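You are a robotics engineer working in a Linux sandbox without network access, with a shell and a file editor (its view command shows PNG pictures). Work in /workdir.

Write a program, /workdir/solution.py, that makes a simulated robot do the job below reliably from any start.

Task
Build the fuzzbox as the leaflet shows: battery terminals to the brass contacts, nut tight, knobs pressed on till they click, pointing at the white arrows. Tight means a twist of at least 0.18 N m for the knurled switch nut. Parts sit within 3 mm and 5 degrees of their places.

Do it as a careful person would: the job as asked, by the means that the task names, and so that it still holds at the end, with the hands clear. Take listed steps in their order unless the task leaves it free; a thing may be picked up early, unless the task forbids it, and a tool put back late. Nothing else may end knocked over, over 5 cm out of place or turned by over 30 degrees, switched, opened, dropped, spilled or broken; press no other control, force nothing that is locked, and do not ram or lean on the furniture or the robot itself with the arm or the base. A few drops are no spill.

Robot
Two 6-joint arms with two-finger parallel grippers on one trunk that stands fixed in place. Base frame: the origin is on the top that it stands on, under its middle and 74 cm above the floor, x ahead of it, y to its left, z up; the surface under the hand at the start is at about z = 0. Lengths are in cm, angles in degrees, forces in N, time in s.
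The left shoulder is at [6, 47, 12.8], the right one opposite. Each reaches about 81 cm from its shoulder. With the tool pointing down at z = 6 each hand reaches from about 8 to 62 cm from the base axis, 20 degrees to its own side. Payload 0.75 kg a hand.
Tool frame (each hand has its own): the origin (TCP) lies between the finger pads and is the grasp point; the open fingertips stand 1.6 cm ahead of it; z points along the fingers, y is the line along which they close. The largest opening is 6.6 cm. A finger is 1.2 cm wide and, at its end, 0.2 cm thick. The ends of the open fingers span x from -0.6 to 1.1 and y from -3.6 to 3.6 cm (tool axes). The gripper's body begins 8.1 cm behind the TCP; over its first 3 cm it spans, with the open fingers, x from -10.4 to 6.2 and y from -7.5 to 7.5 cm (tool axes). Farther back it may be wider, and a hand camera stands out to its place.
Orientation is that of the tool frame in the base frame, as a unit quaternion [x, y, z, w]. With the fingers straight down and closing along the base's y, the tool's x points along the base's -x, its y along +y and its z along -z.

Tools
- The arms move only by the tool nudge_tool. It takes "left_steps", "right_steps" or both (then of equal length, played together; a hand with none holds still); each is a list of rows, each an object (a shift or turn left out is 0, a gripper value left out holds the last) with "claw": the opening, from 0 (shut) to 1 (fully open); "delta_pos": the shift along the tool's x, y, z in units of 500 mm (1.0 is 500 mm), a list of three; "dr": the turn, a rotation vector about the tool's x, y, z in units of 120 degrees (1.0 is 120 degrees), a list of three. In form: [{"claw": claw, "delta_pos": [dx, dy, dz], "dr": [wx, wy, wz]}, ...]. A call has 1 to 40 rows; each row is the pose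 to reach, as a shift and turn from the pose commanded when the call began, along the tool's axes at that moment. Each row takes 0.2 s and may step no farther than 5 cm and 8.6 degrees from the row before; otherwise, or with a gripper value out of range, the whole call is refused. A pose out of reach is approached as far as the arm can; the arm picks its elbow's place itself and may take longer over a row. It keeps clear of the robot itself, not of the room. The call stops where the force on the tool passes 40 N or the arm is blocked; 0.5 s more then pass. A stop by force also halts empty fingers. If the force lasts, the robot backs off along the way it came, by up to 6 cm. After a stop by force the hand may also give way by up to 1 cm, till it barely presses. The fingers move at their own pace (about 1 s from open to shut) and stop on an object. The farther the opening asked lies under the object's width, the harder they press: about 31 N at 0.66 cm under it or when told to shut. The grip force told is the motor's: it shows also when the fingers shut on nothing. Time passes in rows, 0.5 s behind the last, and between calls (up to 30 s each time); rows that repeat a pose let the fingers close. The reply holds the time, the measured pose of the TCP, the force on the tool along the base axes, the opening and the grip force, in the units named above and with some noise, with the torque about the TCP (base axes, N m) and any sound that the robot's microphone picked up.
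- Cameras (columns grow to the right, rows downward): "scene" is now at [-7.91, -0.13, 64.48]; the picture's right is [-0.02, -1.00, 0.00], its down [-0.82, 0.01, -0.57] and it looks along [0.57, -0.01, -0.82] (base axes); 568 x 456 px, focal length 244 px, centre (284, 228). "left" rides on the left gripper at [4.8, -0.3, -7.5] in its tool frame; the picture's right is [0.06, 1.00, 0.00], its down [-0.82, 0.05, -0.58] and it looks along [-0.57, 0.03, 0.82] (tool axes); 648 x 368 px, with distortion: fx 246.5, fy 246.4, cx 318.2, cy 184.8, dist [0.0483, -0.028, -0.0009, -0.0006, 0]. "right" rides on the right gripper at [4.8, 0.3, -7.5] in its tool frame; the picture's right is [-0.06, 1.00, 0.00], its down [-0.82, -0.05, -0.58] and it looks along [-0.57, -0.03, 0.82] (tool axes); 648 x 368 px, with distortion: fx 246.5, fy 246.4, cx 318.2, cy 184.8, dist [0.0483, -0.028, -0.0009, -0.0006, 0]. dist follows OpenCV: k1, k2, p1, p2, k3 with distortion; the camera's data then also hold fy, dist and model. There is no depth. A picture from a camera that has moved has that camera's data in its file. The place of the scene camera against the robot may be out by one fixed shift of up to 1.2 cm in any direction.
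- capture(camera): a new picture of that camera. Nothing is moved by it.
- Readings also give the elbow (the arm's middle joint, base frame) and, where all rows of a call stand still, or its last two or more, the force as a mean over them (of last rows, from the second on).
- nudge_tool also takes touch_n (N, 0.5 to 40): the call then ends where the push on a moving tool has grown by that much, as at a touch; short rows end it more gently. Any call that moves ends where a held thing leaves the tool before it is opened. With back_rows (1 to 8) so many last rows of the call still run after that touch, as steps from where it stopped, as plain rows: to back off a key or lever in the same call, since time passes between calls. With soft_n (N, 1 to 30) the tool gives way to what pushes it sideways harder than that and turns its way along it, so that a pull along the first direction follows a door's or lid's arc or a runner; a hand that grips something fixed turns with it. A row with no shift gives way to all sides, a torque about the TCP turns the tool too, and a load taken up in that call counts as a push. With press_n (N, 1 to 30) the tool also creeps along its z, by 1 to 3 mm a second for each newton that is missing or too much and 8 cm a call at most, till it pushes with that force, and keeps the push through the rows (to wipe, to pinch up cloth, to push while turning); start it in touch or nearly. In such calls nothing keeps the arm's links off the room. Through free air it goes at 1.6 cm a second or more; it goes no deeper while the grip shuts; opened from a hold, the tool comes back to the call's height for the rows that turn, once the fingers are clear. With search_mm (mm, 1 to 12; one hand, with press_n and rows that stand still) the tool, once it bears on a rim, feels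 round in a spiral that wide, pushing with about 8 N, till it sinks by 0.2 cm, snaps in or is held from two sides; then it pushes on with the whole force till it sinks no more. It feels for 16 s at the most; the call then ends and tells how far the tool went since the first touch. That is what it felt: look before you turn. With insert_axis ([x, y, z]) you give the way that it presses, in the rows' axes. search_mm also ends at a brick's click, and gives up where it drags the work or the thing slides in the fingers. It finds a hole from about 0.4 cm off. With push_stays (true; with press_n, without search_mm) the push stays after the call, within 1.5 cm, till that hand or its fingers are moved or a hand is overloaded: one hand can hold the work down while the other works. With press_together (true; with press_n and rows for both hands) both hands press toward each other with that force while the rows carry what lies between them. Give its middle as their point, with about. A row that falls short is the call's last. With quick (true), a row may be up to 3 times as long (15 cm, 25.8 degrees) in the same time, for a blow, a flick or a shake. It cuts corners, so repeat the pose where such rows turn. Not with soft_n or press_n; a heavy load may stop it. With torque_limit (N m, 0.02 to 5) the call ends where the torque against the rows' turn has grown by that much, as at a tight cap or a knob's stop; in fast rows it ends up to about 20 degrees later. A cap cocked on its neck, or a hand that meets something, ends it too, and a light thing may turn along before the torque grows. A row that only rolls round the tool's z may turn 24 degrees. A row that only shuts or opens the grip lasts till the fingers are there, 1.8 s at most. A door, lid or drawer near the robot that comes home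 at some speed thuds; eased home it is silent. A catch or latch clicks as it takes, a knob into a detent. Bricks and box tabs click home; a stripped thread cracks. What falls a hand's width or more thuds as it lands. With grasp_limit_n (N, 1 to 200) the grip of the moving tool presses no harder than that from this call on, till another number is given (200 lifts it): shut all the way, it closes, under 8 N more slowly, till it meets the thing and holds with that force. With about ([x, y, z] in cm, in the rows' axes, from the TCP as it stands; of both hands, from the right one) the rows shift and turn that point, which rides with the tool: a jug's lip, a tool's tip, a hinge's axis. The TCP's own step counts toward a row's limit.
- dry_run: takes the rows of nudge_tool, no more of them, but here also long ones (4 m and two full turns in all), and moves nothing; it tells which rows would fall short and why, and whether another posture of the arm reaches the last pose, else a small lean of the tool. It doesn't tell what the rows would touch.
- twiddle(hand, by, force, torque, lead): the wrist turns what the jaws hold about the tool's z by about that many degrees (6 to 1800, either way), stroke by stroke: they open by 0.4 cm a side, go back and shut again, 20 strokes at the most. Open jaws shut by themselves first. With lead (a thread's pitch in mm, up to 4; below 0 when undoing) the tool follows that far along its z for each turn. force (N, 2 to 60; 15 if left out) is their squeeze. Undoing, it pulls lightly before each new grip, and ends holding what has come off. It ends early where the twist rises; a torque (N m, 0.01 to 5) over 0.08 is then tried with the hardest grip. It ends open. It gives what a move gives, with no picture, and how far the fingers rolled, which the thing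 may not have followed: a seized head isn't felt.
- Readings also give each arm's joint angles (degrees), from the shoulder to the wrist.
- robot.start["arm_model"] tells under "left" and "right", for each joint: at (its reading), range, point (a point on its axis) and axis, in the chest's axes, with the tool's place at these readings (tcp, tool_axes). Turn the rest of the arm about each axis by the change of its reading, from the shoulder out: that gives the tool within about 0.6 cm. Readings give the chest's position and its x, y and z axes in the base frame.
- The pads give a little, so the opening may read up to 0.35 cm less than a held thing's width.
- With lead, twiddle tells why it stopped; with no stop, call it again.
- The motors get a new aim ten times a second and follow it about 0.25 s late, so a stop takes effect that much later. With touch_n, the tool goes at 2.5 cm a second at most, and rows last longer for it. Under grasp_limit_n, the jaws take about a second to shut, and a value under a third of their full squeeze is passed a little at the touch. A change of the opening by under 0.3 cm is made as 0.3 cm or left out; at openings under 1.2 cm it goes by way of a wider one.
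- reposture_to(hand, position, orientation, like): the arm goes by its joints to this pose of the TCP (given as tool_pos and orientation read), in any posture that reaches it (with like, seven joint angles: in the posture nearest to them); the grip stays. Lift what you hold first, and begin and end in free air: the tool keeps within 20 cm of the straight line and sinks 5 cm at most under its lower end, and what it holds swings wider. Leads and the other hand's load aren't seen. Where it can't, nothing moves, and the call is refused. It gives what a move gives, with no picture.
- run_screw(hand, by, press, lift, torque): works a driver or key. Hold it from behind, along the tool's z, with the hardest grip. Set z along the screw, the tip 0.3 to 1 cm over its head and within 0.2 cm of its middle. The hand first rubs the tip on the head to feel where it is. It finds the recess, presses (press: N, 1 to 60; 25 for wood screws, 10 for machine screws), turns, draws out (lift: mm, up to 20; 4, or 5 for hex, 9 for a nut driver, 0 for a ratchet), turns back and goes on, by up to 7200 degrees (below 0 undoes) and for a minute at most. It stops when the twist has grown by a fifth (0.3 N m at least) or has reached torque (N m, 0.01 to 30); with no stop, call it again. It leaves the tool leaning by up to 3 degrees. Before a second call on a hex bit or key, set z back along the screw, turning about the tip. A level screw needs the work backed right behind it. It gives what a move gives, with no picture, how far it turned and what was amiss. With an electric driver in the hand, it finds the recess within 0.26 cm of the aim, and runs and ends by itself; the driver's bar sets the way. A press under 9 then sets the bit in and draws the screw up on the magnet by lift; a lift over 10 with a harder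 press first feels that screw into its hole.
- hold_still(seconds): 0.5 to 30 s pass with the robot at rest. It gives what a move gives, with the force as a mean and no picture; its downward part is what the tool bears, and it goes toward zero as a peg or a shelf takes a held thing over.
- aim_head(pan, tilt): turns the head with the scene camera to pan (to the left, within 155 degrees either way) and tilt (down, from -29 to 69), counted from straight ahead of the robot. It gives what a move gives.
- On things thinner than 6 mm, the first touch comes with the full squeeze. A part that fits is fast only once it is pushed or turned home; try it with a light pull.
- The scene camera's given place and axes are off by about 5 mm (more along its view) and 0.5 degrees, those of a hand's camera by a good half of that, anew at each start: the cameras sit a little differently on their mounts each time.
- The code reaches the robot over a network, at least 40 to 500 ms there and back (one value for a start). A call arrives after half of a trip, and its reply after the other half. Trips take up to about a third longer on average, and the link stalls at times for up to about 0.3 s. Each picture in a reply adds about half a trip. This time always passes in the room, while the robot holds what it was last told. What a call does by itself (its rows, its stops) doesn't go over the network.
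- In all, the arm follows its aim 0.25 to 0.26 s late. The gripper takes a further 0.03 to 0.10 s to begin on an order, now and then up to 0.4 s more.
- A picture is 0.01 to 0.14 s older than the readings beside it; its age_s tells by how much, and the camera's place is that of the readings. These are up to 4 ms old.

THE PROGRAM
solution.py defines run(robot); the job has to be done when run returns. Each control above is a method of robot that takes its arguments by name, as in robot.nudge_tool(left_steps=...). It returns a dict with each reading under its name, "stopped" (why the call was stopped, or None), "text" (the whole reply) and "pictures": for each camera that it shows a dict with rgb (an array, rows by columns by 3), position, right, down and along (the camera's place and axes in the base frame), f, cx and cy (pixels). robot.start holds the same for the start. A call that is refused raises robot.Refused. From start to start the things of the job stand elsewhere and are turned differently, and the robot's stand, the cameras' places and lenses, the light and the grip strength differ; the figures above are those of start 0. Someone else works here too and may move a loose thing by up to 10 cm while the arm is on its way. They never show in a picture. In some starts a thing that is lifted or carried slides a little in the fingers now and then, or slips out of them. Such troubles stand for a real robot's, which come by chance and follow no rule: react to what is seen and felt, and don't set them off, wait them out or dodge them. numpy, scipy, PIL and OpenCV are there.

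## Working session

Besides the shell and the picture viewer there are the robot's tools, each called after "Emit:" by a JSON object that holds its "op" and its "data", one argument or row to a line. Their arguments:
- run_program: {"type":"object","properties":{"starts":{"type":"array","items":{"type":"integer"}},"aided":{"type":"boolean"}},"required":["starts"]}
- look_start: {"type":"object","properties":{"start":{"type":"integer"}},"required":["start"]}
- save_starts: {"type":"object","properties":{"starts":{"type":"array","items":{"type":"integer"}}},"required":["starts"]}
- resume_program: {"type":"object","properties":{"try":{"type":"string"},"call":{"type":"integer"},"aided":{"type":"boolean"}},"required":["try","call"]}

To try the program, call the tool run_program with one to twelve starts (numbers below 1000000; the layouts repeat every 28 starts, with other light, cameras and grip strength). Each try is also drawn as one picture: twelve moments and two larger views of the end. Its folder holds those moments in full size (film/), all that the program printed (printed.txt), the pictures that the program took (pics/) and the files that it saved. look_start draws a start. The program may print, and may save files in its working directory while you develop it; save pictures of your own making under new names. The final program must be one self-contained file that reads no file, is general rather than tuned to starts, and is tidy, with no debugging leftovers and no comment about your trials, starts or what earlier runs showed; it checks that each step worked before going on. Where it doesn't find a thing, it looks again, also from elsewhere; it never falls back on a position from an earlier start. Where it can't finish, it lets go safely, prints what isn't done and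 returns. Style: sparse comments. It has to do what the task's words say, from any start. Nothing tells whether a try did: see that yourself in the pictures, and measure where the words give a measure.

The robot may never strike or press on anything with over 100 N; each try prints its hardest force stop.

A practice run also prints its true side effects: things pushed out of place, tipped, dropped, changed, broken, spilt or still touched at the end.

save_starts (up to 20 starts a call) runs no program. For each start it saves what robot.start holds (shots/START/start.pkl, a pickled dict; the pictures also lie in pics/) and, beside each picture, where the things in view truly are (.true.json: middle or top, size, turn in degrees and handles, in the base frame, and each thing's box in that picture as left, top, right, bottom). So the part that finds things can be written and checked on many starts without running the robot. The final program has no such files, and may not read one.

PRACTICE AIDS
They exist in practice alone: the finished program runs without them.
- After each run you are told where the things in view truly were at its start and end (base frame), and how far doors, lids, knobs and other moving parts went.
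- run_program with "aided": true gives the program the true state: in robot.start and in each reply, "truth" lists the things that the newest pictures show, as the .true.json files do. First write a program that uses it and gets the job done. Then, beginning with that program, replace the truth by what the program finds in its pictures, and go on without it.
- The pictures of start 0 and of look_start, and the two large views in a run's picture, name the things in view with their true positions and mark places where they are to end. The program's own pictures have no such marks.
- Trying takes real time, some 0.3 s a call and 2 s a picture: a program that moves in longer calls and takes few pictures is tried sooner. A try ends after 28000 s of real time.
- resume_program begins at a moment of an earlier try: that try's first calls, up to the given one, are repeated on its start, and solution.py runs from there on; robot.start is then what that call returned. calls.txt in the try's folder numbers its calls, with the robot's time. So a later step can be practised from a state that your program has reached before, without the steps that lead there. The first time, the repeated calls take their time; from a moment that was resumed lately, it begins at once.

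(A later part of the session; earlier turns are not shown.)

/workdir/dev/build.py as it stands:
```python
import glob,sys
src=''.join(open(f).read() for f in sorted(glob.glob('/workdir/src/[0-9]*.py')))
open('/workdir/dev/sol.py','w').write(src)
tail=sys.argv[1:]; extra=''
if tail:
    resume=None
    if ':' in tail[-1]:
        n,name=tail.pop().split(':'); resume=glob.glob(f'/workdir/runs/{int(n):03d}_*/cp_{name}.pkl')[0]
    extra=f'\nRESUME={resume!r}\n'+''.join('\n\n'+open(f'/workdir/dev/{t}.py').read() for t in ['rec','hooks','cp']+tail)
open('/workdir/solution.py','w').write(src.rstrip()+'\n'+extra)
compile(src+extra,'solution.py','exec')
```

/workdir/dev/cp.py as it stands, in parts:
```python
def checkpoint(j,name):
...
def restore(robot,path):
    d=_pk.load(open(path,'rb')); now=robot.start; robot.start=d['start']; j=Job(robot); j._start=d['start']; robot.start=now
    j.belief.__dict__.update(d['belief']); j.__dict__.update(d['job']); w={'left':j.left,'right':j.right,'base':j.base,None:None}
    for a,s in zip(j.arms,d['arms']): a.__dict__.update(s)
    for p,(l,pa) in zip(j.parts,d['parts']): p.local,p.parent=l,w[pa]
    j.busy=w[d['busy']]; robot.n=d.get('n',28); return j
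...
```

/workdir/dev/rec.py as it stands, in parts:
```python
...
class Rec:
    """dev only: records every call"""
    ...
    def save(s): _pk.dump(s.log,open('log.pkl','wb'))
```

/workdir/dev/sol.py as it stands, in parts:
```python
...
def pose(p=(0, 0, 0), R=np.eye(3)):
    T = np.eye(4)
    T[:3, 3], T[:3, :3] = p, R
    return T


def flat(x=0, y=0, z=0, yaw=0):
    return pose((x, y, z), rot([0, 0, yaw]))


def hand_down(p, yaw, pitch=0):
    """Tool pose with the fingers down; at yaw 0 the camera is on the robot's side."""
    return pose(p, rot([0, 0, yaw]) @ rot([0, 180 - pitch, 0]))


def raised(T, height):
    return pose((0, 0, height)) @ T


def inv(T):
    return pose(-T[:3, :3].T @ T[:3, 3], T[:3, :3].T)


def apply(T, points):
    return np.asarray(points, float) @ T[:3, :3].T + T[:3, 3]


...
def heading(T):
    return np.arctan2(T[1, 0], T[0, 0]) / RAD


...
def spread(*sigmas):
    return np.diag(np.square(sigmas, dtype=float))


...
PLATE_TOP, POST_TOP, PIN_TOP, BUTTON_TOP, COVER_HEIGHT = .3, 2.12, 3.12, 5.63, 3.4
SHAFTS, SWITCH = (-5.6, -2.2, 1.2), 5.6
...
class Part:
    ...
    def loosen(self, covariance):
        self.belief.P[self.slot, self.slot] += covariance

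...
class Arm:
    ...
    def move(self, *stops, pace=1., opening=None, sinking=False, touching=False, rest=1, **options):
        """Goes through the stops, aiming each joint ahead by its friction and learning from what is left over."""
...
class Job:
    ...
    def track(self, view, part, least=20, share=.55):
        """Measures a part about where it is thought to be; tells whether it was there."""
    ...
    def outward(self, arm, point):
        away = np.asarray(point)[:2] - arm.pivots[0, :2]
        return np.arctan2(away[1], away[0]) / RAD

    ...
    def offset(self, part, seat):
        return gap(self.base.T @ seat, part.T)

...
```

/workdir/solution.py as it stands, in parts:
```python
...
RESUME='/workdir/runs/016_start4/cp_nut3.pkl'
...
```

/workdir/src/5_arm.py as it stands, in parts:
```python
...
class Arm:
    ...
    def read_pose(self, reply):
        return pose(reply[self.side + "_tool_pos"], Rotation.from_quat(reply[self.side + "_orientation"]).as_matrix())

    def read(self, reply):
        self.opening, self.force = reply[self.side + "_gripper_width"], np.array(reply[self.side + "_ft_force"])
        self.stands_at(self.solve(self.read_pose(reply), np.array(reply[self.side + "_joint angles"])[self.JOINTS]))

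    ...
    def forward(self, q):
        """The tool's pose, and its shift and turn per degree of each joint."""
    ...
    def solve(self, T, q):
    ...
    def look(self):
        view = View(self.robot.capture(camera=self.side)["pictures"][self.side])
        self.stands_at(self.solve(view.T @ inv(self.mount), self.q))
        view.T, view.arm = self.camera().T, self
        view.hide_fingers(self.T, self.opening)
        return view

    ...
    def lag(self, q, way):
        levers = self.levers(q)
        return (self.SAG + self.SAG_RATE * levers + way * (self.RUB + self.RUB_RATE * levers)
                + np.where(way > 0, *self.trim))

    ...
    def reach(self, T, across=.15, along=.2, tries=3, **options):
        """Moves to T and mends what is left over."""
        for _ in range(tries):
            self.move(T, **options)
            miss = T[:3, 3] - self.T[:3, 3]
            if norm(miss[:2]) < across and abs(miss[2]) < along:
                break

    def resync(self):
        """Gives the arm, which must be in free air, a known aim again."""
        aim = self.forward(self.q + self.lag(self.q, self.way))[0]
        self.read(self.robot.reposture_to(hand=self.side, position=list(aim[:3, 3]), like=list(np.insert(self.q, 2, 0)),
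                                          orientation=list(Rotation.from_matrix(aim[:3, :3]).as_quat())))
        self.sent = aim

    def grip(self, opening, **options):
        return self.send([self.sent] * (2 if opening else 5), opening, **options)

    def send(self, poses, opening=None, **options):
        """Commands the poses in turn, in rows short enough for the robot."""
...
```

```bash
cd /workdir && grep -v ' left cover ok\| left nut ok' runs/017_start4/printed.txt | sed 's/left_//g' | cut -c1-330
```

```text
[[-175.  175.]
 [-104.   70.]
 [   2.  178.]
 [-175.  175.]
 [-105.  126.]
 [-175.  175.]] 1.0 [-0.01  0.01 -9.5 ] [-0.  0. -1.] [67.3  38.67 61.39 -1.07 78.07  2.05]
   switch at [26.3  -1.69  1.36] yaw -90.3 nut [-0.03 -0.    0.77] axis in hand [0.02 0.   1.55]
roll -130 clock: 190.2 | tool_pos: [27.01, -2.27, 7.15] | ft_force: [0.1, 0.4, 1.5] | wrist_torque: [0.14, -0.02, -0.01] | gripper_width: 4.21 | gripper_force: 0.0 | joint angles: [67.3, 38.8, 0.0, 61.5, -1.0, 78.0, 131.4] | left joints allow a turn about the tool's z of: [300.0, -40.0]
   switch at [26.33 -1.53  1.37] yaw -90.1 nut [0.02 0.02 0.51] axis in hand [-0.06 -0.04  1.41]
width 2.59
   switch at [26.34 -1.58  1.37] yaw -90.0 nut [0.01 0.03 0.5 ] axis in hand [0.04 0.03 1.17]
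roll 280 clock: 197.6 | tool_pos: [26.89, -2.28, 6.89] | ft_force: [-2.6, 4.4, 2.6] | wrist_torque: [-0.05, -0.01, 0.07] | gripper_width: 2.55 | gripper_force: 9.5 | joint angles: [67.4, 39.2, 0.0, 61.2, -0.9, 78.3, -147.4] | left joints allow a turn about the tool's z of: [20.0, -320.0]
   switch at [26.19 -1.66  1.37] yaw -90.7 nut [0.01 0.02 0.59] axis in hand [0.09 0.   1.17]
roll -280 clock: 203.0 | tool_pos: [27.02, -2.33, 6.85] | ft_force: [0.4, -2.5, 2.0] | wrist_torque: [0.16, 0.05, -0.03] | gripper_width: 4.05 | gripper_force: 0.0 | joint angles: [67.3, 39.3, 0.0, 61.1, -1.0, 78.2, 131.3] | left joints allow a turn about the tool's z of: [300.0, -40.0]
   switch at [26.22 -1.47  1.37] yaw -90.6 nut [0.03 0.03 0.42] axis in hand [-0.13  0.11  1.11]
width 2.59
   switch at [26.22 -1.52  1.36] yaw -90.5 nut [0.02 0.03 0.41] axis in hand [-0.05  0.03  0.89]
roll 280 clock: 210.7 | tool_pos: [26.9, -2.31, 6.66] | ft_force: [-2.8, 2.8, -2.1] | wrist_torque: [-0.09, -0.06, 0.04] | gripper_width: 2.53 | gripper_force: 8.1 | joint angles: [67.3, 39.4, 0.0, 61.3, -0.9, 78.1, -147.2] | left joints allow a turn about the tool's z of: [20.0, -320.0]
   switch at [26.09 -1.61  1.37] yaw -91.0 nut [0.03 0.02 0.52] axis in hand [-0.02 -0.01  0.96]
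roll -280 clock: 216.1 | tool_pos: [27.05, -2.26, 6.64] | ft_force: [-0.1, 0.1, 0.8] | wrist_torque: [0.06, 0.04, 0.01] | gripper_width: 4.04 | gripper_force: 0.1 | joint angles: [67.2, 39.5, 0.0, 61.2, -0.9, 78.1, 131.5] | left joints allow a turn about the tool's z of: [300.0, -40.0]
   switch at [26.15 -1.44  1.36] yaw -91.0 nut [0.05 0.04 0.36] axis in hand [-0.03  0.19  0.93]
width 2.56
roll 280 clock: 223.6 | tool_pos: [26.88, -2.28, 6.63] | ft_force: [-1.1, -0.9, 3.1] | wrist_torque: [-0.02, -0.01, 0.07] | gripper_width: 2.53 | gripper_force: 8.2 | joint angles: [67.4, 39.4, 0.0, 61.3, -0.9, 78.0, -147.7] | left joints allow a turn about the tool's z of: [20.0, -320.0]
   switch at [26.03 -1.57  1.36] yaw -91.2 nut [0.07 0.04 0.44] axis in hand [-0.07 -0.03  0.96]
roll -280 clock: 229.0 | tool_pos: [26.92, -2.26, 6.65] | ft_force: [-1.4, 4.1, -0.9] | wrist_torque: [-0.05, -0.06, -0.01] | gripper_width: 4.05 | gripper_force: 0.0 | joint angles: [67.3, 39.4, 0.0, 61.3, -1.0, 78.1, 131.3] | left joints allow a turn about the tool's z of: [300.0, -40.0]
   switch at [26.13 -1.42  1.36] yaw -90.9 nut [0.1  0.02 0.36] axis in hand [-0.03  0.09  0.93]
width 2.62
roll 280 clock: 235.9 | tool_pos: [26.81, -2.28, 6.63] | ft_force: [0.6, -5.6, 9.5] | wrist_torque: [0.16, 0.09, 0.04] | gripper_width: 2.55 | gripper_force: 8.7 | joint angles: [67.4, 39.4, 0.0, 61.4, -0.8, 78.0, -147.2] | left joints allow a turn about the tool's z of: [20.0, -320.0]
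   switch at [26.01 -1.51  1.36] yaw -91.4 nut [0.1  0.02 0.37] axis in hand [-0.06 -0.07  0.94]
roll -280 clock: 241.3 | tool_pos: [26.84, -2.2, 6.65] | ft_force: [-2.8, 7.6, -2.2] | wrist_torque: [-0.14, -0.03, -0.01] | gripper_width: 4.05 | gripper_force: 0.1 | joint angles: [67.4, 39.3, 0.0, 61.5, -0.9, 78.2, 131.5] | left joints allow a turn about the tool's z of: [300.0, -40.0]
   switch at [26.09 -1.44  1.36] yaw -90.9 nut [ 0.12 -0.01  0.32] axis in hand [ 0.02 -0.01  0.92]
width 2.62
roll 280 clock: 249.4 | tool_pos: [26.74, -2.28, 6.65] | ft_force: [-5.1, 7.7, -0.7] | wrist_torque: [-0.1, -0.05, 0.06] | gripper_width: 2.53 | gripper_force: 9.2 | joint angles: [67.5, 39.4, 0.0, 61.4, -0.9, 78.2, -147.4] | left joints allow a turn about the tool's z of: [20.0, -320.0]
   switch at [26.   -1.49  1.36] yaw -91.3 nut [ 0.12 -0.01  0.29] axis in hand [ 0.01 -0.1   0.91]
roll -280 clock: 254.8 | tool_pos: [26.95, -2.33, 6.65] | ft_force: [0.4, -1.7, 1.9] | wrist_torque: [0.03, 0.01, 0.02] | gripper_width: 4.04 | gripper_force: 0.1 | joint angles: [67.3, 39.4, 0.0, 61.3, -0.9, 77.9, 131.3] | left joints allow a turn about the tool's z of: [300.0, -40.0]
   switch at [26.04 -1.42  1.36] yaw -90.8 nut [ 0.13 -0.02  0.23] axis in hand [-0.05  0.19  0.9 ]
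width 2.55
roll 280 clock: 262.7 | tool_pos: [26.83, -2.35, 6.65] | ft_force: [-1.6, -2.4, 1.0] | wrist_torque: [0.09, -0.04, 0.03] | gripper_width: 2.55 | gripper_force: 8.8 | joint angles: [67.4, 39.4, 0.0, 61.4, -0.9, 77.9, -147.5] | left joints allow a turn about the tool's z of: [20.0, -320.0]
   switch at [26.09 -1.5   1.36] yaw -90.9 nut [ 0.13 -0.02  0.24] axis in hand [-0.02 -0.13  0.8 ]
roll -280 clock: 268.1 | tool_pos: [26.97, -2.25, 6.65] | ft_force: [-1.8, 5.3, -0.1] | wrist_torque: [-0.09, -0.07, 0.0] | gripper_width: 4.05 | gripper_force: 0.2 | joint angles: [67.3, 39.4, 0.0, 61.4, -0.9, 78.0, 131.3] | left joints allow a turn about the tool's z of: [300.0, -40.0]
   switch at [26.07 -1.48  1.36] yaw -90.6 nut [ 0.13 -0.04  0.19] axis in hand [0.07 0.16 0.9 ]
width 2.56
roll 280 clock: 276.1 | tool_pos: [26.78, -2.3, 6.64] | ft_force: [-2.2, 1.5, 0.8] | wrist_torque: [0.1, 0.04, 0.06] | gripper_width: 2.55 | gripper_force: 8.8 | joint angles: [67.4, 39.5, 0.0, 61.3, -0.8, 78.2, -147.1] | left joints allow a turn about the tool's z of: [20.0, -320.0]
   switch at [26.1  -1.51  1.36] yaw -90.7 nut [ 0.14 -0.03  0.15] axis in hand [ 0.04 -0.14  0.83]
roll -280 clock: 281.5 | tool_pos: [26.97, -2.24, 6.66] | ft_force: [-2.0, 2.9, -0.1] | wrist_torque: [-0.05, -0.05, 0.0] | gripper_width: 4.05 | gripper_force: 0.1 | joint angles: [67.3, 39.4, 0.0, 61.3, -1.0, 78.1, 131.4] | left joints allow a turn about the tool's z of: [300.0, -40.0]
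   switch at [26.08 -1.48  1.36] yaw -90.1 nut [ 0.14 -0.05  0.12] axis in hand [0.1  0.17 0.9 ]
width 2.55
roll 280 clock: 289.8 | tool_pos: [26.72, -2.32, 6.65] | ft_force: [-5.2, 5.8, 0.3] | wrist_torque: [-0.16, -0.11, 0.12] | gripper_width: 2.64 | gripper_force: 11.2 | joint angles: [67.5, 39.4, 0.0, 61.3, -0.8, 78.2, -146.7] | left joints allow a turn about the tool's z of: [20.0, -320.0]
   switch at [25.81 -1.44  1.36] yaw -91.8 nut [ 0.14 -0.05  0.07] axis in hand [-0.25 -0.09  0.93]
roll -280 clock: 295.4 | tool_pos: [26.9, -2.23, 6.66] | ft_force: [-0.4, 0.0, 1.0] | wrist_torque: [0.07, 0.11, -0.01] | gripper_width: 4.04 | gripper_force: 0.0 | joint angles: [67.3, 39.4, 0.0, 61.3, -0.8, 78.2, 131.5] | left joints allow a turn about the tool's z of: [300.0, -40.0]
   switch at [25.79 -1.45  1.36] yaw -90.4 nut [ 0.12 -0.03  0.08] axis in hand [0.16 0.42 0.94]
width 2.62
roll 280 clock: 303.1 | tool_pos: [26.7, -2.5, 6.76] | ft_force: [-2.4, -0.7, 1.1] | wrist_torque: [-0.11, -0.01, 0.08] | gripper_width: 0.68 | gripper_force: 1.0 | joint angles: [67.5, 39.3, 0.0, 61.3, -0.6, 77.9, 5.5] | left joints allow a turn about the tool's z of: [180.0, -170.0] | stopped in row 7 (left hand): the held thi
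  [177] left cover BAD n=58/108 share=0.54 surprise=4.1 step=[-0.03 -0.64 -0.07 -0.16  0.27 -4.42]
  [177] left nut BAD n=11/43 share=0.26 surprise=3.6 step=[ 0.21  0.81 -0.1   0.21 -0.11 -0.77]
   switch at [25.79 -1.45  1.36] yaw -90.4 nut [ 0.12 -0.03  0.08] axis in hand [ 0.51 -0.03  1.03]
CHECKPOINT nut4 call 177
```

```bash
cd /workdir && python3 - <<'E'
p='src/5_arm.py'; s=open(p).read()
s=s.replace('''    def resync(self):''','''    def relax(self, **options):
        """Aims every joint at the middle of its friction, where it stays put best."""
        return self.send([self.forward(self.q + (self.lag(self.q, 1) + self.lag(self.q, -1)) / 2)[0]], **options)

    def resync(self):''')
open(p,'w').write(s)
E
cat > dev/x5.py <<'E'
def short(r): return ' | '.join(l for l in r['text'].split('\n') if not l.startswith(('right_','chest','head','left_elbow','left_ori','left joints')))
def roll(arm,angle,step=20,rest=0,**o):
    n=int(np.ceil(abs(angle)/step)); a=list(angle*np.arange(1,n+1)/n)+[angle]*rest
    r=arm.robot.nudge_tool(**{arm.side+'_steps':[{'dr':[0,0,x/120]} for x in a]},**o); q0=arm.q[5]
    arm.read(r); arm.sent=arm.sent@flat(yaw=angle) if r['stopped'] is None else arm.read_pose(r)
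    print('roll',angle,'lag',arm.solve(arm.sent,arm.q)-arm.q,short(r)); return r
def see(j,arm,seat):
    j.base.loosen(spread(.2,.2,0,0,0,1.5)); v=arm.look(); j.track(v,j.cover); j.nut.loosen(spread(.01,.01,.1,.1,.1,5)); j.track(v,j.nut)
    print('   switch at',apply(j.base.T,(SWITCH,0,0)),'yaw %.1f'%heading(j.base.T),'nut',j.offset(j.nut,seat)[:3],'axis in hand',apply(inv(arm.T)@j.base.T,(SWITCH,0,4.6)))
def run(robot):
    robot=Rec(robot)
    try:
        j=restore(robot,RESUME); arm=j.left
        part=j.nut; seat=flat(SWITCH,0,PLATE_TOP+COVER_HEIGHT)
        top=apply(j.base.T,(SWITCH,0,3.7+.4+1.7)); H=hand_down(top,j.outward(arm,top))@pose((-.1,0,0))
        arm.reach(H,across=.1,along=.12,sinking=True); arm.relax()
        see(j,arm,seat)
        roll(arm,-150)
        for i in range(7):
            arm.grip(0,grasp_limit_n=12)
            r=roll(arm,300 if i<6 else 160,torque_limit=.15)
            if r['stopped']: break
            arm.grip(4.)
            roll(arm,-300 if i<6 else -160); see(j,arm,seat)
        checkpoint(j,'nut4')
        arm.grip(0,grasp_limit_n=200)
        roll(arm,120,10); see(j,arm,seat)
        for i in range(30):
            r=roll(arm,6,3)
            if i%2: see(j,arm,seat)
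            if abs(heading(j.base.T)+90)>12 or abs(r['left_wrist_torque'][2])>.45: break
    except Exception:
        import traceback; print(traceback.format_exc())
    finally: robot.save()
E
python3 dev/build.py x5 16:nut3
```

```text
(no output)
```

Emit:
{"op": "resume_program", "data": {
  "try": "016_start4",
  "call": 121
}}

```text
start 4: the program ran to its end; ended at 323 s after 87 calls; force stops 0; side effects: pedal nut is still touched; picture: runs/018_start4/film.png
truly, at the start (base frame, cm): yellow pedal battery middle [35.0, 22.1, 2.0], turned -177.0 degrees; fuzz circuit board middle [26.5, -17.0, 3.6], turned -90.0 degrees; orange pedal cover middle [32.7, 29.5, 2.8], turned 4.0 degrees; knurled switch nut middle [38.5, 10.0, 1.7], turned -90.0 degrees; black pedal knob middle [37.5, -2.0, 2.0], turned -65.0 degrees; black pedal knob middle [41.9, -6.8, 2.0], turned 86.0 degrees; black pedal knob middle [38.6, -16.3, 2.0], turned -95.0 degrees; pedal base middle [27.5, 4.0, 4.1], turned -90.0 degrees; pedal parts board middle [34.0, 4.0, 1.1], turned -90.0 degrees; fuzzbox leaflet middle [60.0, 3.7, 13.3], turned -89.0 degrees; teal t-shirt middle [59.2, -34.8, 4.4], its own corners (two of the hem, then the upper outer ends) [[49.8, -35.6, 0.3], [60.2, -32.9, 0.2], [51.1, -47.6, 1.2], [52.3, -28.8, 0.1]], the middle of its top edge [70.2, -38.0, 0.5], 12% lying open
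truly, at the end (base frame, cm): orange pedal cover middle [27.5, 3.9, 3.4], turned -90.0 degrees; knurled switch nut middle [27.5, -1.8, 5.7], turned -114.0 degrees; black pedal knob middle [37.5, -2.0, 2.0], turned -65.0 degrees; black pedal knob middle [38.6, -16.3, 2.0], turned -95.0 degrees; pedal base middle [27.5, 3.8, 4.1], turned -90.0 degrees; pedal parts board middle [34.0, 4.0, 1.1], turned -90.0 degrees; fuzzbox leaflet middle [60.0, 3.7, 13.3], turned -89.0 degrees; teal t-shirt middle [59.2, -34.8, 4.4], its own corners (two of the hem, then the upper outer ends) [[49.8, -35.6, 0.3], [60.2, -32.9, 0.2], [51.1, -47.6, 1.2], [52.3, -28.8, 0.1]], the middle of its top edge [70.2, -38.0, 0.5], 12% lying open
 | left_wrist_torque: [0.23, -0.03, 0.02] | left_gripper_width: 2.7 | left_gripper_force: 24.0 | left_joint angles: [67.4, 39.4, 0.0, 60.7, -1.0, 78.1, -117.6]
roll 6 lag [-0.09 -1.    0.31  0.42 -0.21 -1.01] clock: 316.9 | left_tool_pos: [27.02, -2.53, 6.98] | left_ft_force: [0.0, 1.2, -0.2] | left_wrist_torque: [-0.18, 0.04, 0.1] | left_gripper_width: 2.7 | left_gripper_force: 24.1 | left_joint angles: [67.4, 39.4, 0.0, 60.7, -1.0, 78.1, -123.0]
  [202] left cover ok  n=120/164 share=0.73 surprise=2.2 step=[ 0.01  0.04  0.07  0.25 -0.23  0.49]
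  [202] left nut ok  n=41/58 share=0.71 surprise=1.8 step=[ 0.04 -0.    0.1   0.01 -0.12 -5.49]
   switch at [26.2  -1.85  1.36] yaw -90.5 nut [0.07 0.03 0.06] axis in hand [ 0.02 -0.05  1.2 ]
roll 6 lag [-0.08 -1.04  0.39  0.38 -0.3  -1.34] clock: 318.6 | left_tool_pos: [27.02, -2.53, 6.98] | left_ft_force: [-0.4, 0.0, 0.1] | left_wrist_torque: [-0.04, 0.08, 0.17] | left_gripper_width: 2.7 | left_gripper_force: 23.9 | left_joint angles: [67.4, 39.4, 0.0, 60.7, -1.0, 78.1, -128.7]
roll 6 lag [-0.06 -1.09  0.48  0.35 -0.39 -1.26] clock: 319.8 | left_tool_pos: [27.03, -2.53, 6.98] | left_ft_force: [-0.6, 0.0, 0.2] | left_wrist_torque: [-0.03, 0.02, 0.2] | left_gripper_width: 2.7 | left_gripper_force: 23.8 | left_joint angles: [67.4, 39.4, 0.0, 60.7, -1.0, 78.1, -134.7]
  [205] left cover ok  n=61/62 share=0.98 surprise=1.1 step=[-0.02 -0.    0.    0.16  0.01  0.09]
  [205] left nut ok  n=45/58 share=0.78 surprise=0.9 step=[ 0.01  0.    0.01  0.21  0.05 -3.91]
   switch at [26.17 -1.83  1.36] yaw -90.4 nut [0.07 0.03 0.05] axis in hand [-0.   -0.05  1.2 ]
roll 6 lag [-0.05 -0.99  0.34  0.35 -0.23 -0.91] clock: 321.4 | left_tool_pos: [27.04, -2.53, 7.0] | left_ft_force: [-1.5, 2.1, 0.3] | left_wrist_torque: [-0.06, 0.01, 0.15] | left_gripper_width: 2.68 | left_gripper_force: 24.3 | left_joint angles: [67.4, 39.4, 0.0, 60.7, -1.0, 78.1, -141.1]
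roll 6 lag [-0.1  -1.02  0.43  0.49 -0.18 -0.54] clock: 322.6 | left_tool_pos: [27.06, -2.58, 7.02] | left_ft_force: [-0.1, -2.2, 0.4] | left_wrist_torque: [0.12, 0.07, -0.07] | left_gripper_width: 2.59 | left_gripper_force: 23.7 | left_joint angles: [67.3, 39.4, 0.0, 60.6, -1.0, 78.0, -147.6]
  [208] left cover ok  n=30/30 share=1.00 surprise=0.2 step=[-0.    0.02 -0.    0.    0.   -0.22]
  [208] left nut ok  n=47/56 share=0.84 surprise=0.8 step=[ 0.03  0.05 -0.06  0.14  0.01  0.1 ]
   switch at [26.15 -1.81  1.36] yaw -90.7 nut [0.06 0.02 0.03] axis in hand [-0.11 -0.04  1.27]
```

```bash
cd /workdir && grep -v ' left cover ok\| left nut ok' runs/018_start4/printed.txt | sed 's/left_//g; s/joint angles.*0.0,//; s/gripper_//g; s/clock: [0-9.]* |//' | cut -c1-250
```

```text
[122] t=188.7 left to [26.32 -1.82  7.16] yaw -67 err [ 0.07  0.03 -0.06] [ 0.01  0.14 -0.04] f [-3.3  7.8 -0.4] w 4.21 
   switch at [26.31 -1.7   1.36] yaw -90.3 nut [-0.01  0.    0.75] axis in hand [ 0.21 -0.01  1.17]
roll -150 lag [ 0.07 -1.06  0.49  0.37 -0.16  0.44]  tool_pos: [27.18, -2.56, 7.01] | ft_force: [1.3, -1.9, 0.5] | wrist_torque: [0.02, -0.02, -0.03] | width: 4.21 | force: 0.0 |  60.7, -1.0, 77.9, 151.6]
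roll 300 lag [-0.2  -0.97  0.17  0.1   0.13 -0.71]  tool_pos: [26.85, -2.67, 6.94] | ft_force: [-1.7, -0.9, 0.6] | wrist_torque: [-0.04, 0.0, 0.02] | width: 2.53 | force: 10.2 |  60.8, -0.8, 77.7, -147.2]
roll -300 lag [-0.04 -1.    0.39  0.44 -0.27  0.64]  tool_pos: [27.08, -2.52, 7.02] | ft_force: [1.7, -3.4, 0.5] | wrist_torque: [0.12, 0.1, -0.01] | width: 4.04 | force: 0.1 |  60.8, -1.0, 78.0, 151.4]
   switch at [25.85 -1.71  1.36] yaw -93.0 nut [0.01 0.01 0.56] axis in hand [-0.    0.56  1.29]
roll 300 lag [-0.05 -0.99  0.47  0.34 -0.25 -0.95]  tool_pos: [27.06, -2.58, 7.07] | ft_force: [0.2, -2.3, 0.4] | wrist_torque: [0.08, 0.01, 0.01] | width: 2.73 | force: 10.3 |  60.6, -1.0, 78.0, -147.1]
roll -300 lag [-0.06 -0.94  0.43  0.37 -0.23  0.32]  tool_pos: [27.06, -2.57, 7.1] | ft_force: [-0.1, 0.9, -0.6] | wrist_torque: [0.01, -0.01, 0.01] | width: 4.04 | force: 0.0 |  60.6, -0.9, 78.1, 151.6]
   switch at [26.2  -1.78  1.37] yaw -90.9 nut [0.02 0.02 0.4 ] axis in hand [-0.08  0.06  1.36]
roll 300 lag [-0.23 -1.    0.43  0.5  -0.21 -0.92]  tool_pos: [26.95, -2.62, 7.04] | ft_force: [1.5, -4.9, -0.1] | wrist_torque: [0.18, -0.01, 0.09] | width: 2.53 | force: 10.7 |  60.6, -1.0, 78.0, -147.2]
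roll -300 lag [-0.02 -0.95  0.39  0.47 -0.22  0.66]  tool_pos: [27.12, -2.53, 7.07] | ft_force: [-0.3, 0.3, -0.3] | wrist_torque: [-0.11, 0.04, -0.01] | width: 4.04 | force: 0.1 |  60.7, -1.0, 78.0, 151.3]
   switch at [26.19 -1.66  1.36] yaw -91.1 nut [0.02 0.02 0.19] axis in hand [-0.15  0.25  1.4 ]
roll 300 lag [-0.13 -0.91  0.21  0.34 -0.07 -1.04]  tool_pos: [26.97, -2.57, 7.01] | ft_force: [1.5, -4.4, 0.4] | wrist_torque: [0.1, 0.02, 0.04] | width: 2.71 | force: 10.5 |  60.8, -0.9, 77.9, -147.0]
roll -300 lag [-0.06 -0.94  0.38  0.37 -0.18  0.47]  tool_pos: [27.05, -2.57, 7.07] | ft_force: [-0.9, 0.7, 0.0] | wrist_torque: [0.07, -0.02, 0.0] | width: 4.0 | force: 0.0 |  60.7, -0.9, 77.9, 151.4]
  [145] left nut BAD n=39/76 share=0.51 surprise=2.5 step=[ -0.02  -0.02  -0.14   0.18  -0.11 -10.32]
   switch at [26.24 -1.59  1.36] yaw -90.8 nut [0.02 0.02 0.19] axis in hand [-0.23  0.11  1.37]
roll 300 lag [-0.07 -0.97  0.38  0.43 -0.09 -0.86]  tool_pos: [27.07, -2.59, 7.04] | ft_force: [-0.1, -2.0, 0.6] | wrist_torque: [0.05, -0.09, 0.09] | width: 2.53 | force: 10.2 |  60.7, -1.1, 77.8, -147.2]
roll -300 lag [-0.05 -0.93  0.32  0.52 -0.06  0.3 ]  tool_pos: [27.12, -2.56, 7.05] | ft_force: [-1.0, 1.9, -1.3] | wrist_torque: [-0.11, -0.02, 0.0] | width: 4.04 | force: 0.0 |  60.7, -1.0, 77.9, 151.6]
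  [150] left nut BAD n=1/75 share=0.01 surprise=1.9 step=[-0.02 -0.   -0.27  0.01 -0.09  1.99]
   switch at [26.28 -1.59  1.36] yaw -90.6 nut [0.02 0.02 0.18] axis in hand [-0.22  0.13  1.35]
roll 300 lag [-0.07 -0.95  0.36  0.34 -0.17 -1.09]  tool_pos: [27.03, -2.57, 7.05] | ft_force: [-1.4, 1.7, -0.2] | wrist_torque: [-0.04, -0.03, 0.04] | width: 2.71 | force: 10.8 |  60.7, -1.0, 78.0, -147.1]
roll -300 lag [ 0.   -0.95  0.34  0.26 -0.09  0.4 ]  tool_pos: [27.08, -2.57, 7.04] | ft_force: [-1.0, 2.0, -1.7] | wrist_torque: [-0.02, -0.03, 0.0] | width: 4.0 | force: 0.1 |  60.7, -0.9, 78.0, 151.5]
  [155] left nut BAD n=30/76 share=0.39 surprise=3.1 step=[ -0.02  -0.01  -0.28   0.06   0.05 -23.89]
   switch at [26.27 -1.59  1.36] yaw -90.5 nut [0.02 0.02 0.18] axis in hand [-0.22  0.08  1.33]
roll 160 lag [-0.08 -1.01  0.45  0.42 -0.21 -0.5 ]  tool_pos: [27.06, -2.58, 7.04] | ft_force: [3.2, -5.9, 3.5] | wrist_torque: [0.16, 0.04, 0.03] | width: 2.53 | force: 10.7 |  60.7, -1.0, 78.0, -7.5]
roll -160 lag [-0.07 -0.92  0.26  0.48 -0.12  0.28]  tool_pos: [27.07, -2.53, 7.03] | ft_force: [-0.5, 3.6, -0.2] | wrist_torque: [-0.09, -0.03, 0.03] | width: 4.04 | force: 0.0 |  60.7, -1.0, 78.0, 151.5]
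   switch at [26.26 -1.64  1.36] yaw -90.4 nut [ 0.06  0.05 -0.04] axis in hand [-0.17  0.07  1.36]
CHECKPOINT nut4 call 160
roll 120 lag [-0.06 -0.96  0.36  0.33 -0.16 -0.49]  tool_pos: [27.04, -2.57, 7.04] | ft_force: [0.0, -0.9, 1.0] | wrist_torque: [0.09, -0.02, 0.02] | width: 2.7 | force: 24.2 |  60.7, -0.9, 78.0, 32.4]
   switch at [26.42 -1.9   1.36] yaw -90.4 nut [0.08 0.02 0.02] axis in hand [0.04 0.07 1.29]
roll 6 lag [-0.09 -0.92  0.27  0.39 -0.07 -0.81]  tool_pos: [27.03, -2.57, 7.03] | ft_force: [0.1, -0.3, 0.6] | wrist_torque: [0.04, 0.04, 0.04] | width: 2.7 | force: 23.6 |  60.7, -0.9, 78.0, 26.7]
roll 6 lag [-0.09 -0.95  0.32  0.37 -0.13 -0.88]  tool_pos: [27.03, -2.57, 7.03] | ft_force: [0.4, -0.8, -0.9] | wrist_torque: [0.04, 0.01, -0.01] | width: 2.7 | force: 24.1 |  60.7, -0.9, 78.0, 20.7]
   switch at [26.41 -1.92  1.36] yaw -90.6 nut [0.08 0.01 0.  ] axis in hand [0.05 0.05 1.27]
roll 6 lag [-0.08 -0.97  0.36  0.35 -0.17 -0.41]  tool_pos: [27.03, -2.57, 7.03] | ft_force: [-1.2, -1.4, 0.2] | wrist_torque: [0.05, 0.01, 0.04] | width: 2.7 | force: 24.7 |  60.7, -0.9, 78.1, 14.4]
roll 6 lag [-0.07 -0.99  0.4   0.34 -0.21 -0.55]  tool_pos: [27.03, -2.57, 7.03] | ft_force: [-2.3, 3.7, -0.1] | wrist_torque: [-0.14, -0.13, 0.05] | width: 2.7 | force: 23.9 |  60.7, -0.9, 78.0, 8.5]
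   switch at [26.38 -1.91  1.36] yaw -90.6 nut [0.09 0.02 0.01] axis in hand [0.07 0.03 1.25]
roll 6 lag [-0.08 -1.    0.42  0.33 -0.24 -0.7 ]  tool_pos: [27.02, -2.57, 7.03] | ft_force: [0.1, -3.6, 0.0] | wrist_torque: [0.07, -0.11, 0.04] | width: 2.7 | force: 24.1 |  60.6, -0.9, 78.1, 2.6]
roll 6 lag [-0.1  -0.93  0.29  0.39 -0.1  -0.63]  tool_pos: [27.02, -2.57, 7.03] | ft_force: [-1.6, 0.9, -0.9] | wrist_torque: [-0.06, -0.01, 0.0] | width: 2.7 | force: 23.8 |  60.6, -1.0, 78.1, -3.5]
   switch at [26.39 -1.96  1.36] yaw -90.7 nut [ 0.09  0.02 -0.  ] axis in hand [0.06 0.01 1.28]
roll 6 lag [-0.1  -0.94  0.31  0.38 -0.12 -0.64]  tool_pos: [27.02, -2.57, 7.03] | ft_force: [-0.5, -0.9, 0.9] | wrist_torque: [-0.02, -0.01, 0.04] | width: 2.7 | force: 24.1 |  60.6, -1.0, 78.1, -9.4]
roll 6 lag [-0.14 -1.01  0.41  0.49 -0.21 -0.69]  tool_pos: [27.02, -2.58, 7.02] | ft_force: [0.4, -2.7, -0.1] | wrist_torque: [0.07, 0.03, 0.06] | width: 2.7 | force: 23.9 |  60.6, -1.1, 78.1, -15.3]
   switch at [26.38 -1.91  1.36] yaw -90.8 nut [0.09 0.02 0.01] axis in hand [0.06 0.   1.28]
roll 6 lag [-0.14 -0.98  0.36  0.49 -0.17 -0.27]  tool_pos: [27.02, -2.57, 7.02] | ft_force: [-2.7, 3.6, -0.5] | wrist_torque: [-0.09, -0.17, 0.07] | width: 2.7 | force: 23.7 |  60.6, -1.0, 78.1, -21.8]
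roll 6 lag [-0.11 -0.96  0.33  0.39 -0.11 -0.96]  tool_pos: [27.02, -2.58, 7.02] | ft_force: [-0.2, 0.6, 0.6] | wrist_torque: [-0.04, 0.02, 0.06] | width: 2.7 | force: 24.0 |  60.6, -1.0, 78.1, -27.1]
   switch at [26.36 -1.93  1.36] yaw -90.9 nut [ 0.09  0.01 -0.  ] axis in hand [ 0.05 -0.01  1.29]
roll 6 lag [-0.11 -0.98  0.36  0.36 -0.22 -0.7 ]  tool_pos: [27.0, -2.56, 7.02] | ft_force: [-1.0, -2.3, 0.4] | wrist_torque: [0.02, 0.02, 0.05] | width: 2.7 | force: 24.2 |  60.6, -1.0, 78.2, -33.4]
roll 6 lag [-0.11 -1.05  0.47  0.34 -0.35 -0.57]  tool_pos: [26.99, -2.56, 7.01] | ft_force: [1.8, -5.9, 2.8] | wrist_torque: [0.08, 0.0, 0.05] | width: 2.7 | force: 24.6 |  60.6, -1.0, 78.2, -39.4]
   switch at [26.29 -1.92  1.36] yaw -90.9 nut [0.09 0.01 0.  ] axis in hand [ 0.05 -0.01  1.3 ]
roll 6 lag [-0.11 -1.01  0.39  0.36 -0.3  -0.73]  tool_pos: [26.99, -2.55, 7.01] | ft_force: [0.5, -4.4, 2.1] | wrist_torque: [0.06, -0.03, 0.0] | width: 2.7 | force: 24.2 |  60.6, -1.0, 78.2, -45.2]
roll 6 lag [-0.14 -0.88  0.16  0.4  -0.05 -0.79]  tool_pos: [26.98, -2.55, 7.01] | ft_force: [0.3, -4.6, 0.5] | wrist_torque: [0.0, -0.02, 0.01] | width: 2.7 | force: 24.0 |  60.6, -1.1, 78.1, -51.2]
   switch at [26.26 -1.91  1.36] yaw -90.8 nut [0.08 0.   0.01] axis in hand [ 0.05 -0.03  1.3 ]
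roll 6 lag [-0.13 -0.95  0.29  0.4  -0.18 -0.78]  tool_pos: [26.99, -2.55, 7.01] | ft_force: [0.6, -5.6, 1.0] | wrist_torque: [0.0, 0.0, 0.08] | width: 2.7 | force: 24.1 |  60.7, -1.0, 78.1, -57.4]
roll 6 lag [-0.09 -0.88  0.16  0.29 -0.07 -0.47]  tool_pos: [26.98, -2.54, 7.01] | ft_force: [-2.0, 2.7, 0.4] | wrist_torque: [-0.18, 0.01, 0.04] | width: 2.7 | force: 23.6 |  60.7, -1.0, 78.1, -63.6]
   switch at [26.25 -1.91  1.36] yaw -90.8 nut [0.07 0.   0.04] axis in hand [ 0.04 -0.04  1.29]
roll 6 lag [-0.11 -0.93  0.25  0.31 -0.19 -0.74]  tool_pos: [26.97, -2.54, 7.01] | ft_force: [-2.3, 4.1, 0.1] | wrist_torque: [-0.22, -0.02, 0.06] | width: 2.7 | force: 23.8 |  60.7, -1.0, 78.2, -69.2]
roll 6 lag [-0.16 -0.98  0.33  0.46 -0.28 -0.84]  tool_pos: [26.97, -2.54, 7.01] | ft_force: [1.1, -5.3, 0.4] | wrist_torque: [0.04, -0.02, 0.06] | width: 2.7 | force: 23.8 |  60.7, -1.0, 78.2, -75.2]
   switch at [26.2  -1.9   1.36] yaw -91.0 nut [0.07 0.01 0.04] axis in hand [ 0.02 -0.06  1.29]
roll 6 lag [-0.15 -1.    0.34  0.38 -0.32 -0.94]  tool_pos: [26.95, -2.53, 6.99] | ft_force: [-2.4, 4.2, -0.4] | wrist_torque: [-0.25, -0.03, 0.07] | width: 2.7 | force: 23.7 |  60.7, -1.0, 78.1, -81.2]
roll 6 lag [-0.14 -0.95  0.24  0.39 -0.21 -0.43]  tool_pos: [26.96, -2.53, 6.99] | ft_force: [-2.2, 3.4, 1.0] | wrist_torque: [-0.26, -0.04, 0.03] | width: 2.7 | force: 24.1 |  60.7, -1.0, 78.1, -87.6]
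   switch at [26.14 -1.87  1.36] yaw -91.2 nut [0.07 0.01 0.03] axis in hand [ 0.01 -0.08  1.29]
roll 6 lag [-0.12 -1.03  0.39  0.32 -0.34 -0.81]  tool_pos: [26.96, -2.54, 6.99] | ft_force: [-0.7, 1.5, -0.8] | wrist_torque: [-0.22, -0.03, 0.1] | width: 2.7 | force: 24.1 |  60.7, -1.0, 78.2, -93.2]
roll 6 lag [-0.13 -0.94  0.23  0.34 -0.19 -0.69]  tool_pos: [26.96, -2.53, 6.99] | ft_force: [-2.0, 4.1, 0.3] | wrist_torque: [-0.29, -0.02, 0.04] | width: 2.7 | force: 23.7 |  60.7, -1.0, 78.2, -99.3]
   switch at [26.11 -1.89  1.36] yaw -91.1 nut [0.08 0.01 0.02] axis in hand [-0.01 -0.09  1.28]
roll 6 lag [-0.09 -1.01  0.35  0.39 -0.27 -0.56]  tool_pos: [27.01, -2.53, 6.99] | ft_force: [-1.3, 2.5, -1.0] | wrist_torque: [-0.12, 0.0, 0.08] | width: 2.7 | force: 24.0 |  60.7, -1.0, 78.1, -105.6]
roll 6 lag [-0.11 -1.05  0.43  0.45 -0.32 -0.62]  tool_pos: [27.02, -2.54, 6.99] | ft_force: [-0.9, 1.1, -0.2] | wrist_torque: [-0.05, 0.02, 0.01] | width: 2.7 | force: 23.6 |  60.7, -1.0, 78.1, -111.5]
   switch at [26.18 -1.92  1.36] yaw -90.9 nut [ 0.08  0.01 -0.02] axis in hand [-0.05 -0.08  1.27]
roll 6 lag [-0.07 -1.01  0.34  0.35 -0.22 -0.38]  tool_pos: [27.02, -2.54, 6.98] | ft_force: [0.7, -3.4, 1.0] | wrist_torque: [0.23, -0.03, 0.02] | width: 2.7 | force: 24.0 |  60.7, -1.0, 78.1, -117.6]
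roll 6 lag [-0.09 -1.    0.31  0.42 -0.21 -1.01]  tool_pos: [27.02, -2.53, 6.98] | ft_force: [0.0, 1.2, -0.2] | wrist_torque: [-0.18, 0.04, 0.1] | width: 2.7 | force: 24.1 |  60.7, -1.0, 78.1, -123.0]
   switch at [26.2  -1.85  1.36] yaw -90.5 nut [0.07 0.03 0.06] axis in hand [ 0.02 -0.05  1.2 ]
roll 6 lag [-0.08 -1.04  0.39  0.38 -0.3  -1.34]  tool_pos: [27.02, -2.53, 6.98] | ft_force: [-0.4, 0.0, 0.1] | wrist_torque: [-0.04, 0.08, 0.17] | width: 2.7 | force: 23.9 |  60.7, -1.0, 78.1, -128.7]
roll 6 lag [-0.06 -1.09  0.48  0.35 -0.39 -1.26]  tool_pos: [27.03, -2.53, 6.98] | ft_force: [-0.6, 0.0, 0.2] | wrist_torque: [-0.03, 0.02, 0.2] | width: 2.7 | force: 23.8 |  60.7, -1.0, 78.1, -134.7]
   switch at [26.17 -1.83  1.36] yaw -90.4 nut [0.07 0.03 0.05] axis in hand [-0.   -0.05  1.2 ]
roll 6 lag [-0.05 -0.99  0.34  0.35 -0.23 -0.91]  tool_pos: [27.04, -2.53, 7.0] | ft_force: [-1.5, 2.1, 0.3] | wrist_torque: [-0.06, 0.01, 0.15] | width: 2.68 | force: 24.3 |  60.7, -1.0, 78.1, -141.1]
roll 6 lag [-0.1  -1.02  0.43  0.49 -0.18 -0.54]  tool_pos: [27.06, -2.58, 7.02] | ft_force: [-0.1, -2.2, 0.4] | wrist_torque: [0.12, 0.07, -0.07] | width: 2.59 | force: 23.7 |  60.6, -1.0, 78.0, -147.6]
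   switch at [26.15 -1.81  1.36] yaw -90.7 nut [0.06 0.02 0.03] axis in hand [-0.11 -0.04  1.27]
```

```bash
cd /workdir && python3 - <<'E'
s=open('dev/x5.py').read()
s=s[:s.index('def run(robot)')]+'''def run(robot):
    robot=Rec(robot)
    try:
        j=restore(robot,RESUME); arm=j.left
        part=j.nut; seat=flat(SWITCH,0,PLATE_TOP+COVER_HEIGHT)
        arm.grip(0,grasp_limit_n=200)
        roll(arm,150,10,torque_limit=.1); see(j,arm,seat)
        for lim in (.15,.15,.2,.25,.3,.4,.5):
            arm.grip(4.)
            see(j,arm,seat)
            top=apply(j.base.T,(SWITCH,0,3.7+.35+1.7)); H=hand_down(top,j.outward(arm,top))@pose((-.25,0,0))
            arm.move(raised(H,1)); arm.resync(); arm.reach(H,across=.1,along=.12,sinking=True); arm.relax()
            arm.grip(0); print('width',arm.opening,'limit',lim)
            r=roll(arm,100,2.5,torque_limit=lim)
            print([robot.hold_still(seconds=.5)['left_wrist_torque'][2] for _ in range(4)])
            see(j,arm,seat)
            if abs(heading(j.base.T)+90)>12: break
    except Exception:
        import traceback; print(traceback.format_exc())
    finally: robot.save()
'''
open('dev/x6.py','w').write(s)
E
python3 dev/build.py x6 18:nut4
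```

```text
(no output)
```

Emit:
{"op": "resume_program", "data": {
  "try": "018_start4",
  "call": 160
}}

```text
start 4: the program ran to its end; ended at 466 s after 108 calls; force stops 0; side effects: pedal nut is still touched; picture: runs/019_start4/film.png
truly, at the start (base frame, cm): yellow pedal battery middle [35.0, 22.1, 2.0], turned -177.0 degrees; fuzz circuit board middle [26.5, -17.0, 3.6], turned -90.0 degrees; orange pedal cover middle [32.7, 29.5, 2.8], turned 4.0 degrees; knurled switch nut middle [38.5, 10.0, 1.7], turned -90.0 degrees; black pedal knob middle [37.5, -2.0, 2.0], turned -65.0 degrees; black pedal knob middle [41.9, -6.8, 2.0], turned 86.0 degrees; black pedal knob middle [38.6, -16.3, 2.0], turned -95.0 degrees; pedal base middle [27.5, 4.0, 4.1], turned -90.0 degrees; pedal parts board middle [34.0, 4.0, 1.1], turned -90.0 degrees; fuzzbox leaflet middle [60.0, 3.7, 13.3], turned -89.0 degrees; teal t-shirt middle [59.2, -34.8, 4.4], its own corners (two of the hem, then the upper outer ends) [[49.8, -35.6, 0.3], [60.2, -32.9, 0.2], [51.1, -47.6, 1.2], [52.3, -28.8, 0.1]], the middle of its top edge [70.2, -38.0, 0.5], 12% lying open
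truly, at the end (base frame, cm): fuzz circuit board middle [32.5, -8.3, 5.0], turned 127.0 degrees; orange pedal cover middle [31.2, -6.7, 3.4], turned 127.0 degrees; knurled switch nut middle [27.9, -2.3, 5.7], turned 53.0 degrees; black pedal knob middle [32.3, -14.5, 2.0], turned -121.0 degrees; black pedal knob middle [38.6, -16.4, 2.0], turned -95.0 degrees; pedal base middle [31.3, -6.8, 4.1], turned 127.0 degrees; pedal parts board middle [34.0, 3.9, 1.1], turned -90.0 degrees; fuzzbox leaflet middle [60.0, 3.7, 13.3], turned -89.0 degrees; teal t-shirt middle [59.2, -34.8, 4.4], its own corners (two of the hem, then the upper outer ends) [[49.8, -35.6, 0.3], [60.2, -32.9, 0.2], [51.1, -47.6, 1.2], [52.3, -28.8, 0.1]], the middle of its top edge [70.2, -38.0, 0.5], 12% lying open
 t=411.6 left to [26.64 -2.07  7.11] yaw -67 err [-0.07 -0.12  0.09] [ 0.01  0.25 -0.15] f [ 1.5 -1.2  2.4] w 4.0 
[244] t=412.7 left to [26.64 -2.07  7.11] yaw -67 err [-0.12 -0.03 -0.23] [ 0.16  0.28 -0.14] f [ 1.2 -2.7  1.6] w 4.0 
[245] t=413.9 left to [26.64 -2.07  7.11] yaw -67 err [-0.05  0.04 -0.1 ] [ 0.5   0.19 -0.14] f [-3.6  8.8 -1.9] w 4.0 
width 2.53 limit 0.4
roll 100 lag [ 0.  0. -0.  0.  0. -0.] clock: 428.3 | left_tool_pos: [27.69, -2.56, 6.84] | left_ft_force: [-0.1, -1.0, 4.5] | left_wrist_torque: [-0.14, 0.02, -0.35] | left_gripper_width: 2.4 | left_gripper_force: 23.9 | left_joint angles: [67.0, 40.4, 0.0, 59.2, -1.6, 78.8, -78.4] | stopped in row 35 (left hand): the torque grew by the amount asked; the commanded pose is now the measured one
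[-0.25, -0.19, -0.16, -0.11]
  [253] left cover BAD n=29/102 share=0.28 surprise=5.4 step=[ 1.13  0.6   0.13  0.2  -0.29 -5.12]
  [253] left nut ok  n=42/55 share=0.76 surprise=2.6 step=[-0.51  0.22  0.13  0.1   0.36  1.76]
   switch at [26.37 -2.28  1.36] yaw -91.2 nut [-0.02 -0.02  0.23] axis in hand [-0.67  0.03  1.  ]
  [255] left cover BAD n=42/109 share=0.39 surprise=3.8 step=[ 0.66  0.67  0.06  0.11 -0.04 -4.01]
  [255] left nut ok  n=63/74 share=0.85 surprise=1.4 step=[-0.08  0.05 -0.06  0.49  0.09 -2.04]
   switch at [26.35 -2.36  1.36] yaw -91.7 nut [-0.02 -0.02  0.18] axis in hand [-0.75  0.05  1.03]
[256] t=439.6 left to [26.43 -2.59  8.11] yaw -68 err [-0.34 -0.36  0.86] [-0.76 -0.04  0.64] f [ 0.9 -0.9  0.6] w 4.0 
[258] t=441.8 left to [26.43 -2.59  7.11] yaw -68 err [-0.23 -0.17  0.  ] [-0.02 -0.12 -0.14] f [ 1.4 -2.3  2.2] w 4.0 
[259] t=443.0 left to [26.43 -2.59  7.11] yaw -68 err [-0.1   0.07 -0.26] [ 0.34  0.06 -0.23] f [-2.9  6.4 -0.5] w 4.0 
[260] t=444.1 left to [26.43 -2.59  7.11] yaw -68 err [-0.07  0.07 -0.23] [ 0.4   0.15 -0.14] f [-3.8  8.5 -1.8] w 4.0 
width 2.64 limit 0.5
roll 100 lag [ 0.59 -1.35 -0.19  0.58 -0.13 -1.5 ] clock: 460.1 | left_tool_pos: [27.6, -2.99, 6.7] | left_ft_force: [2.9, 1.3, 0.1] | left_wrist_torque: [0.11, 0.0, 0.25] | left_gripper_width: 2.66 | left_gripper_force: 23.7 | left_joint angles: [67.2, 41.4, 0.0, 57.7, -1.6, 79.4, -96.4]
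[0.25, 0.28, 0.27, 0.26]
  [268] left cover BAD n=16/189 share=0.08 surprise=4.0 step=[ 0.88 -0.09  0.11  0.07 -0.3  -1.68]
  [268] left nut ok  n=41/54 share=0.76 surprise=2.3 step=[-0.04 -0.55  0.01  0.14  0.36  1.48]
   switch at [26.86 -2.37  1.36] yaw -90.0 nut [-0.02 -0.02  0.17] axis in hand [0.04 0.01 0.93]
```

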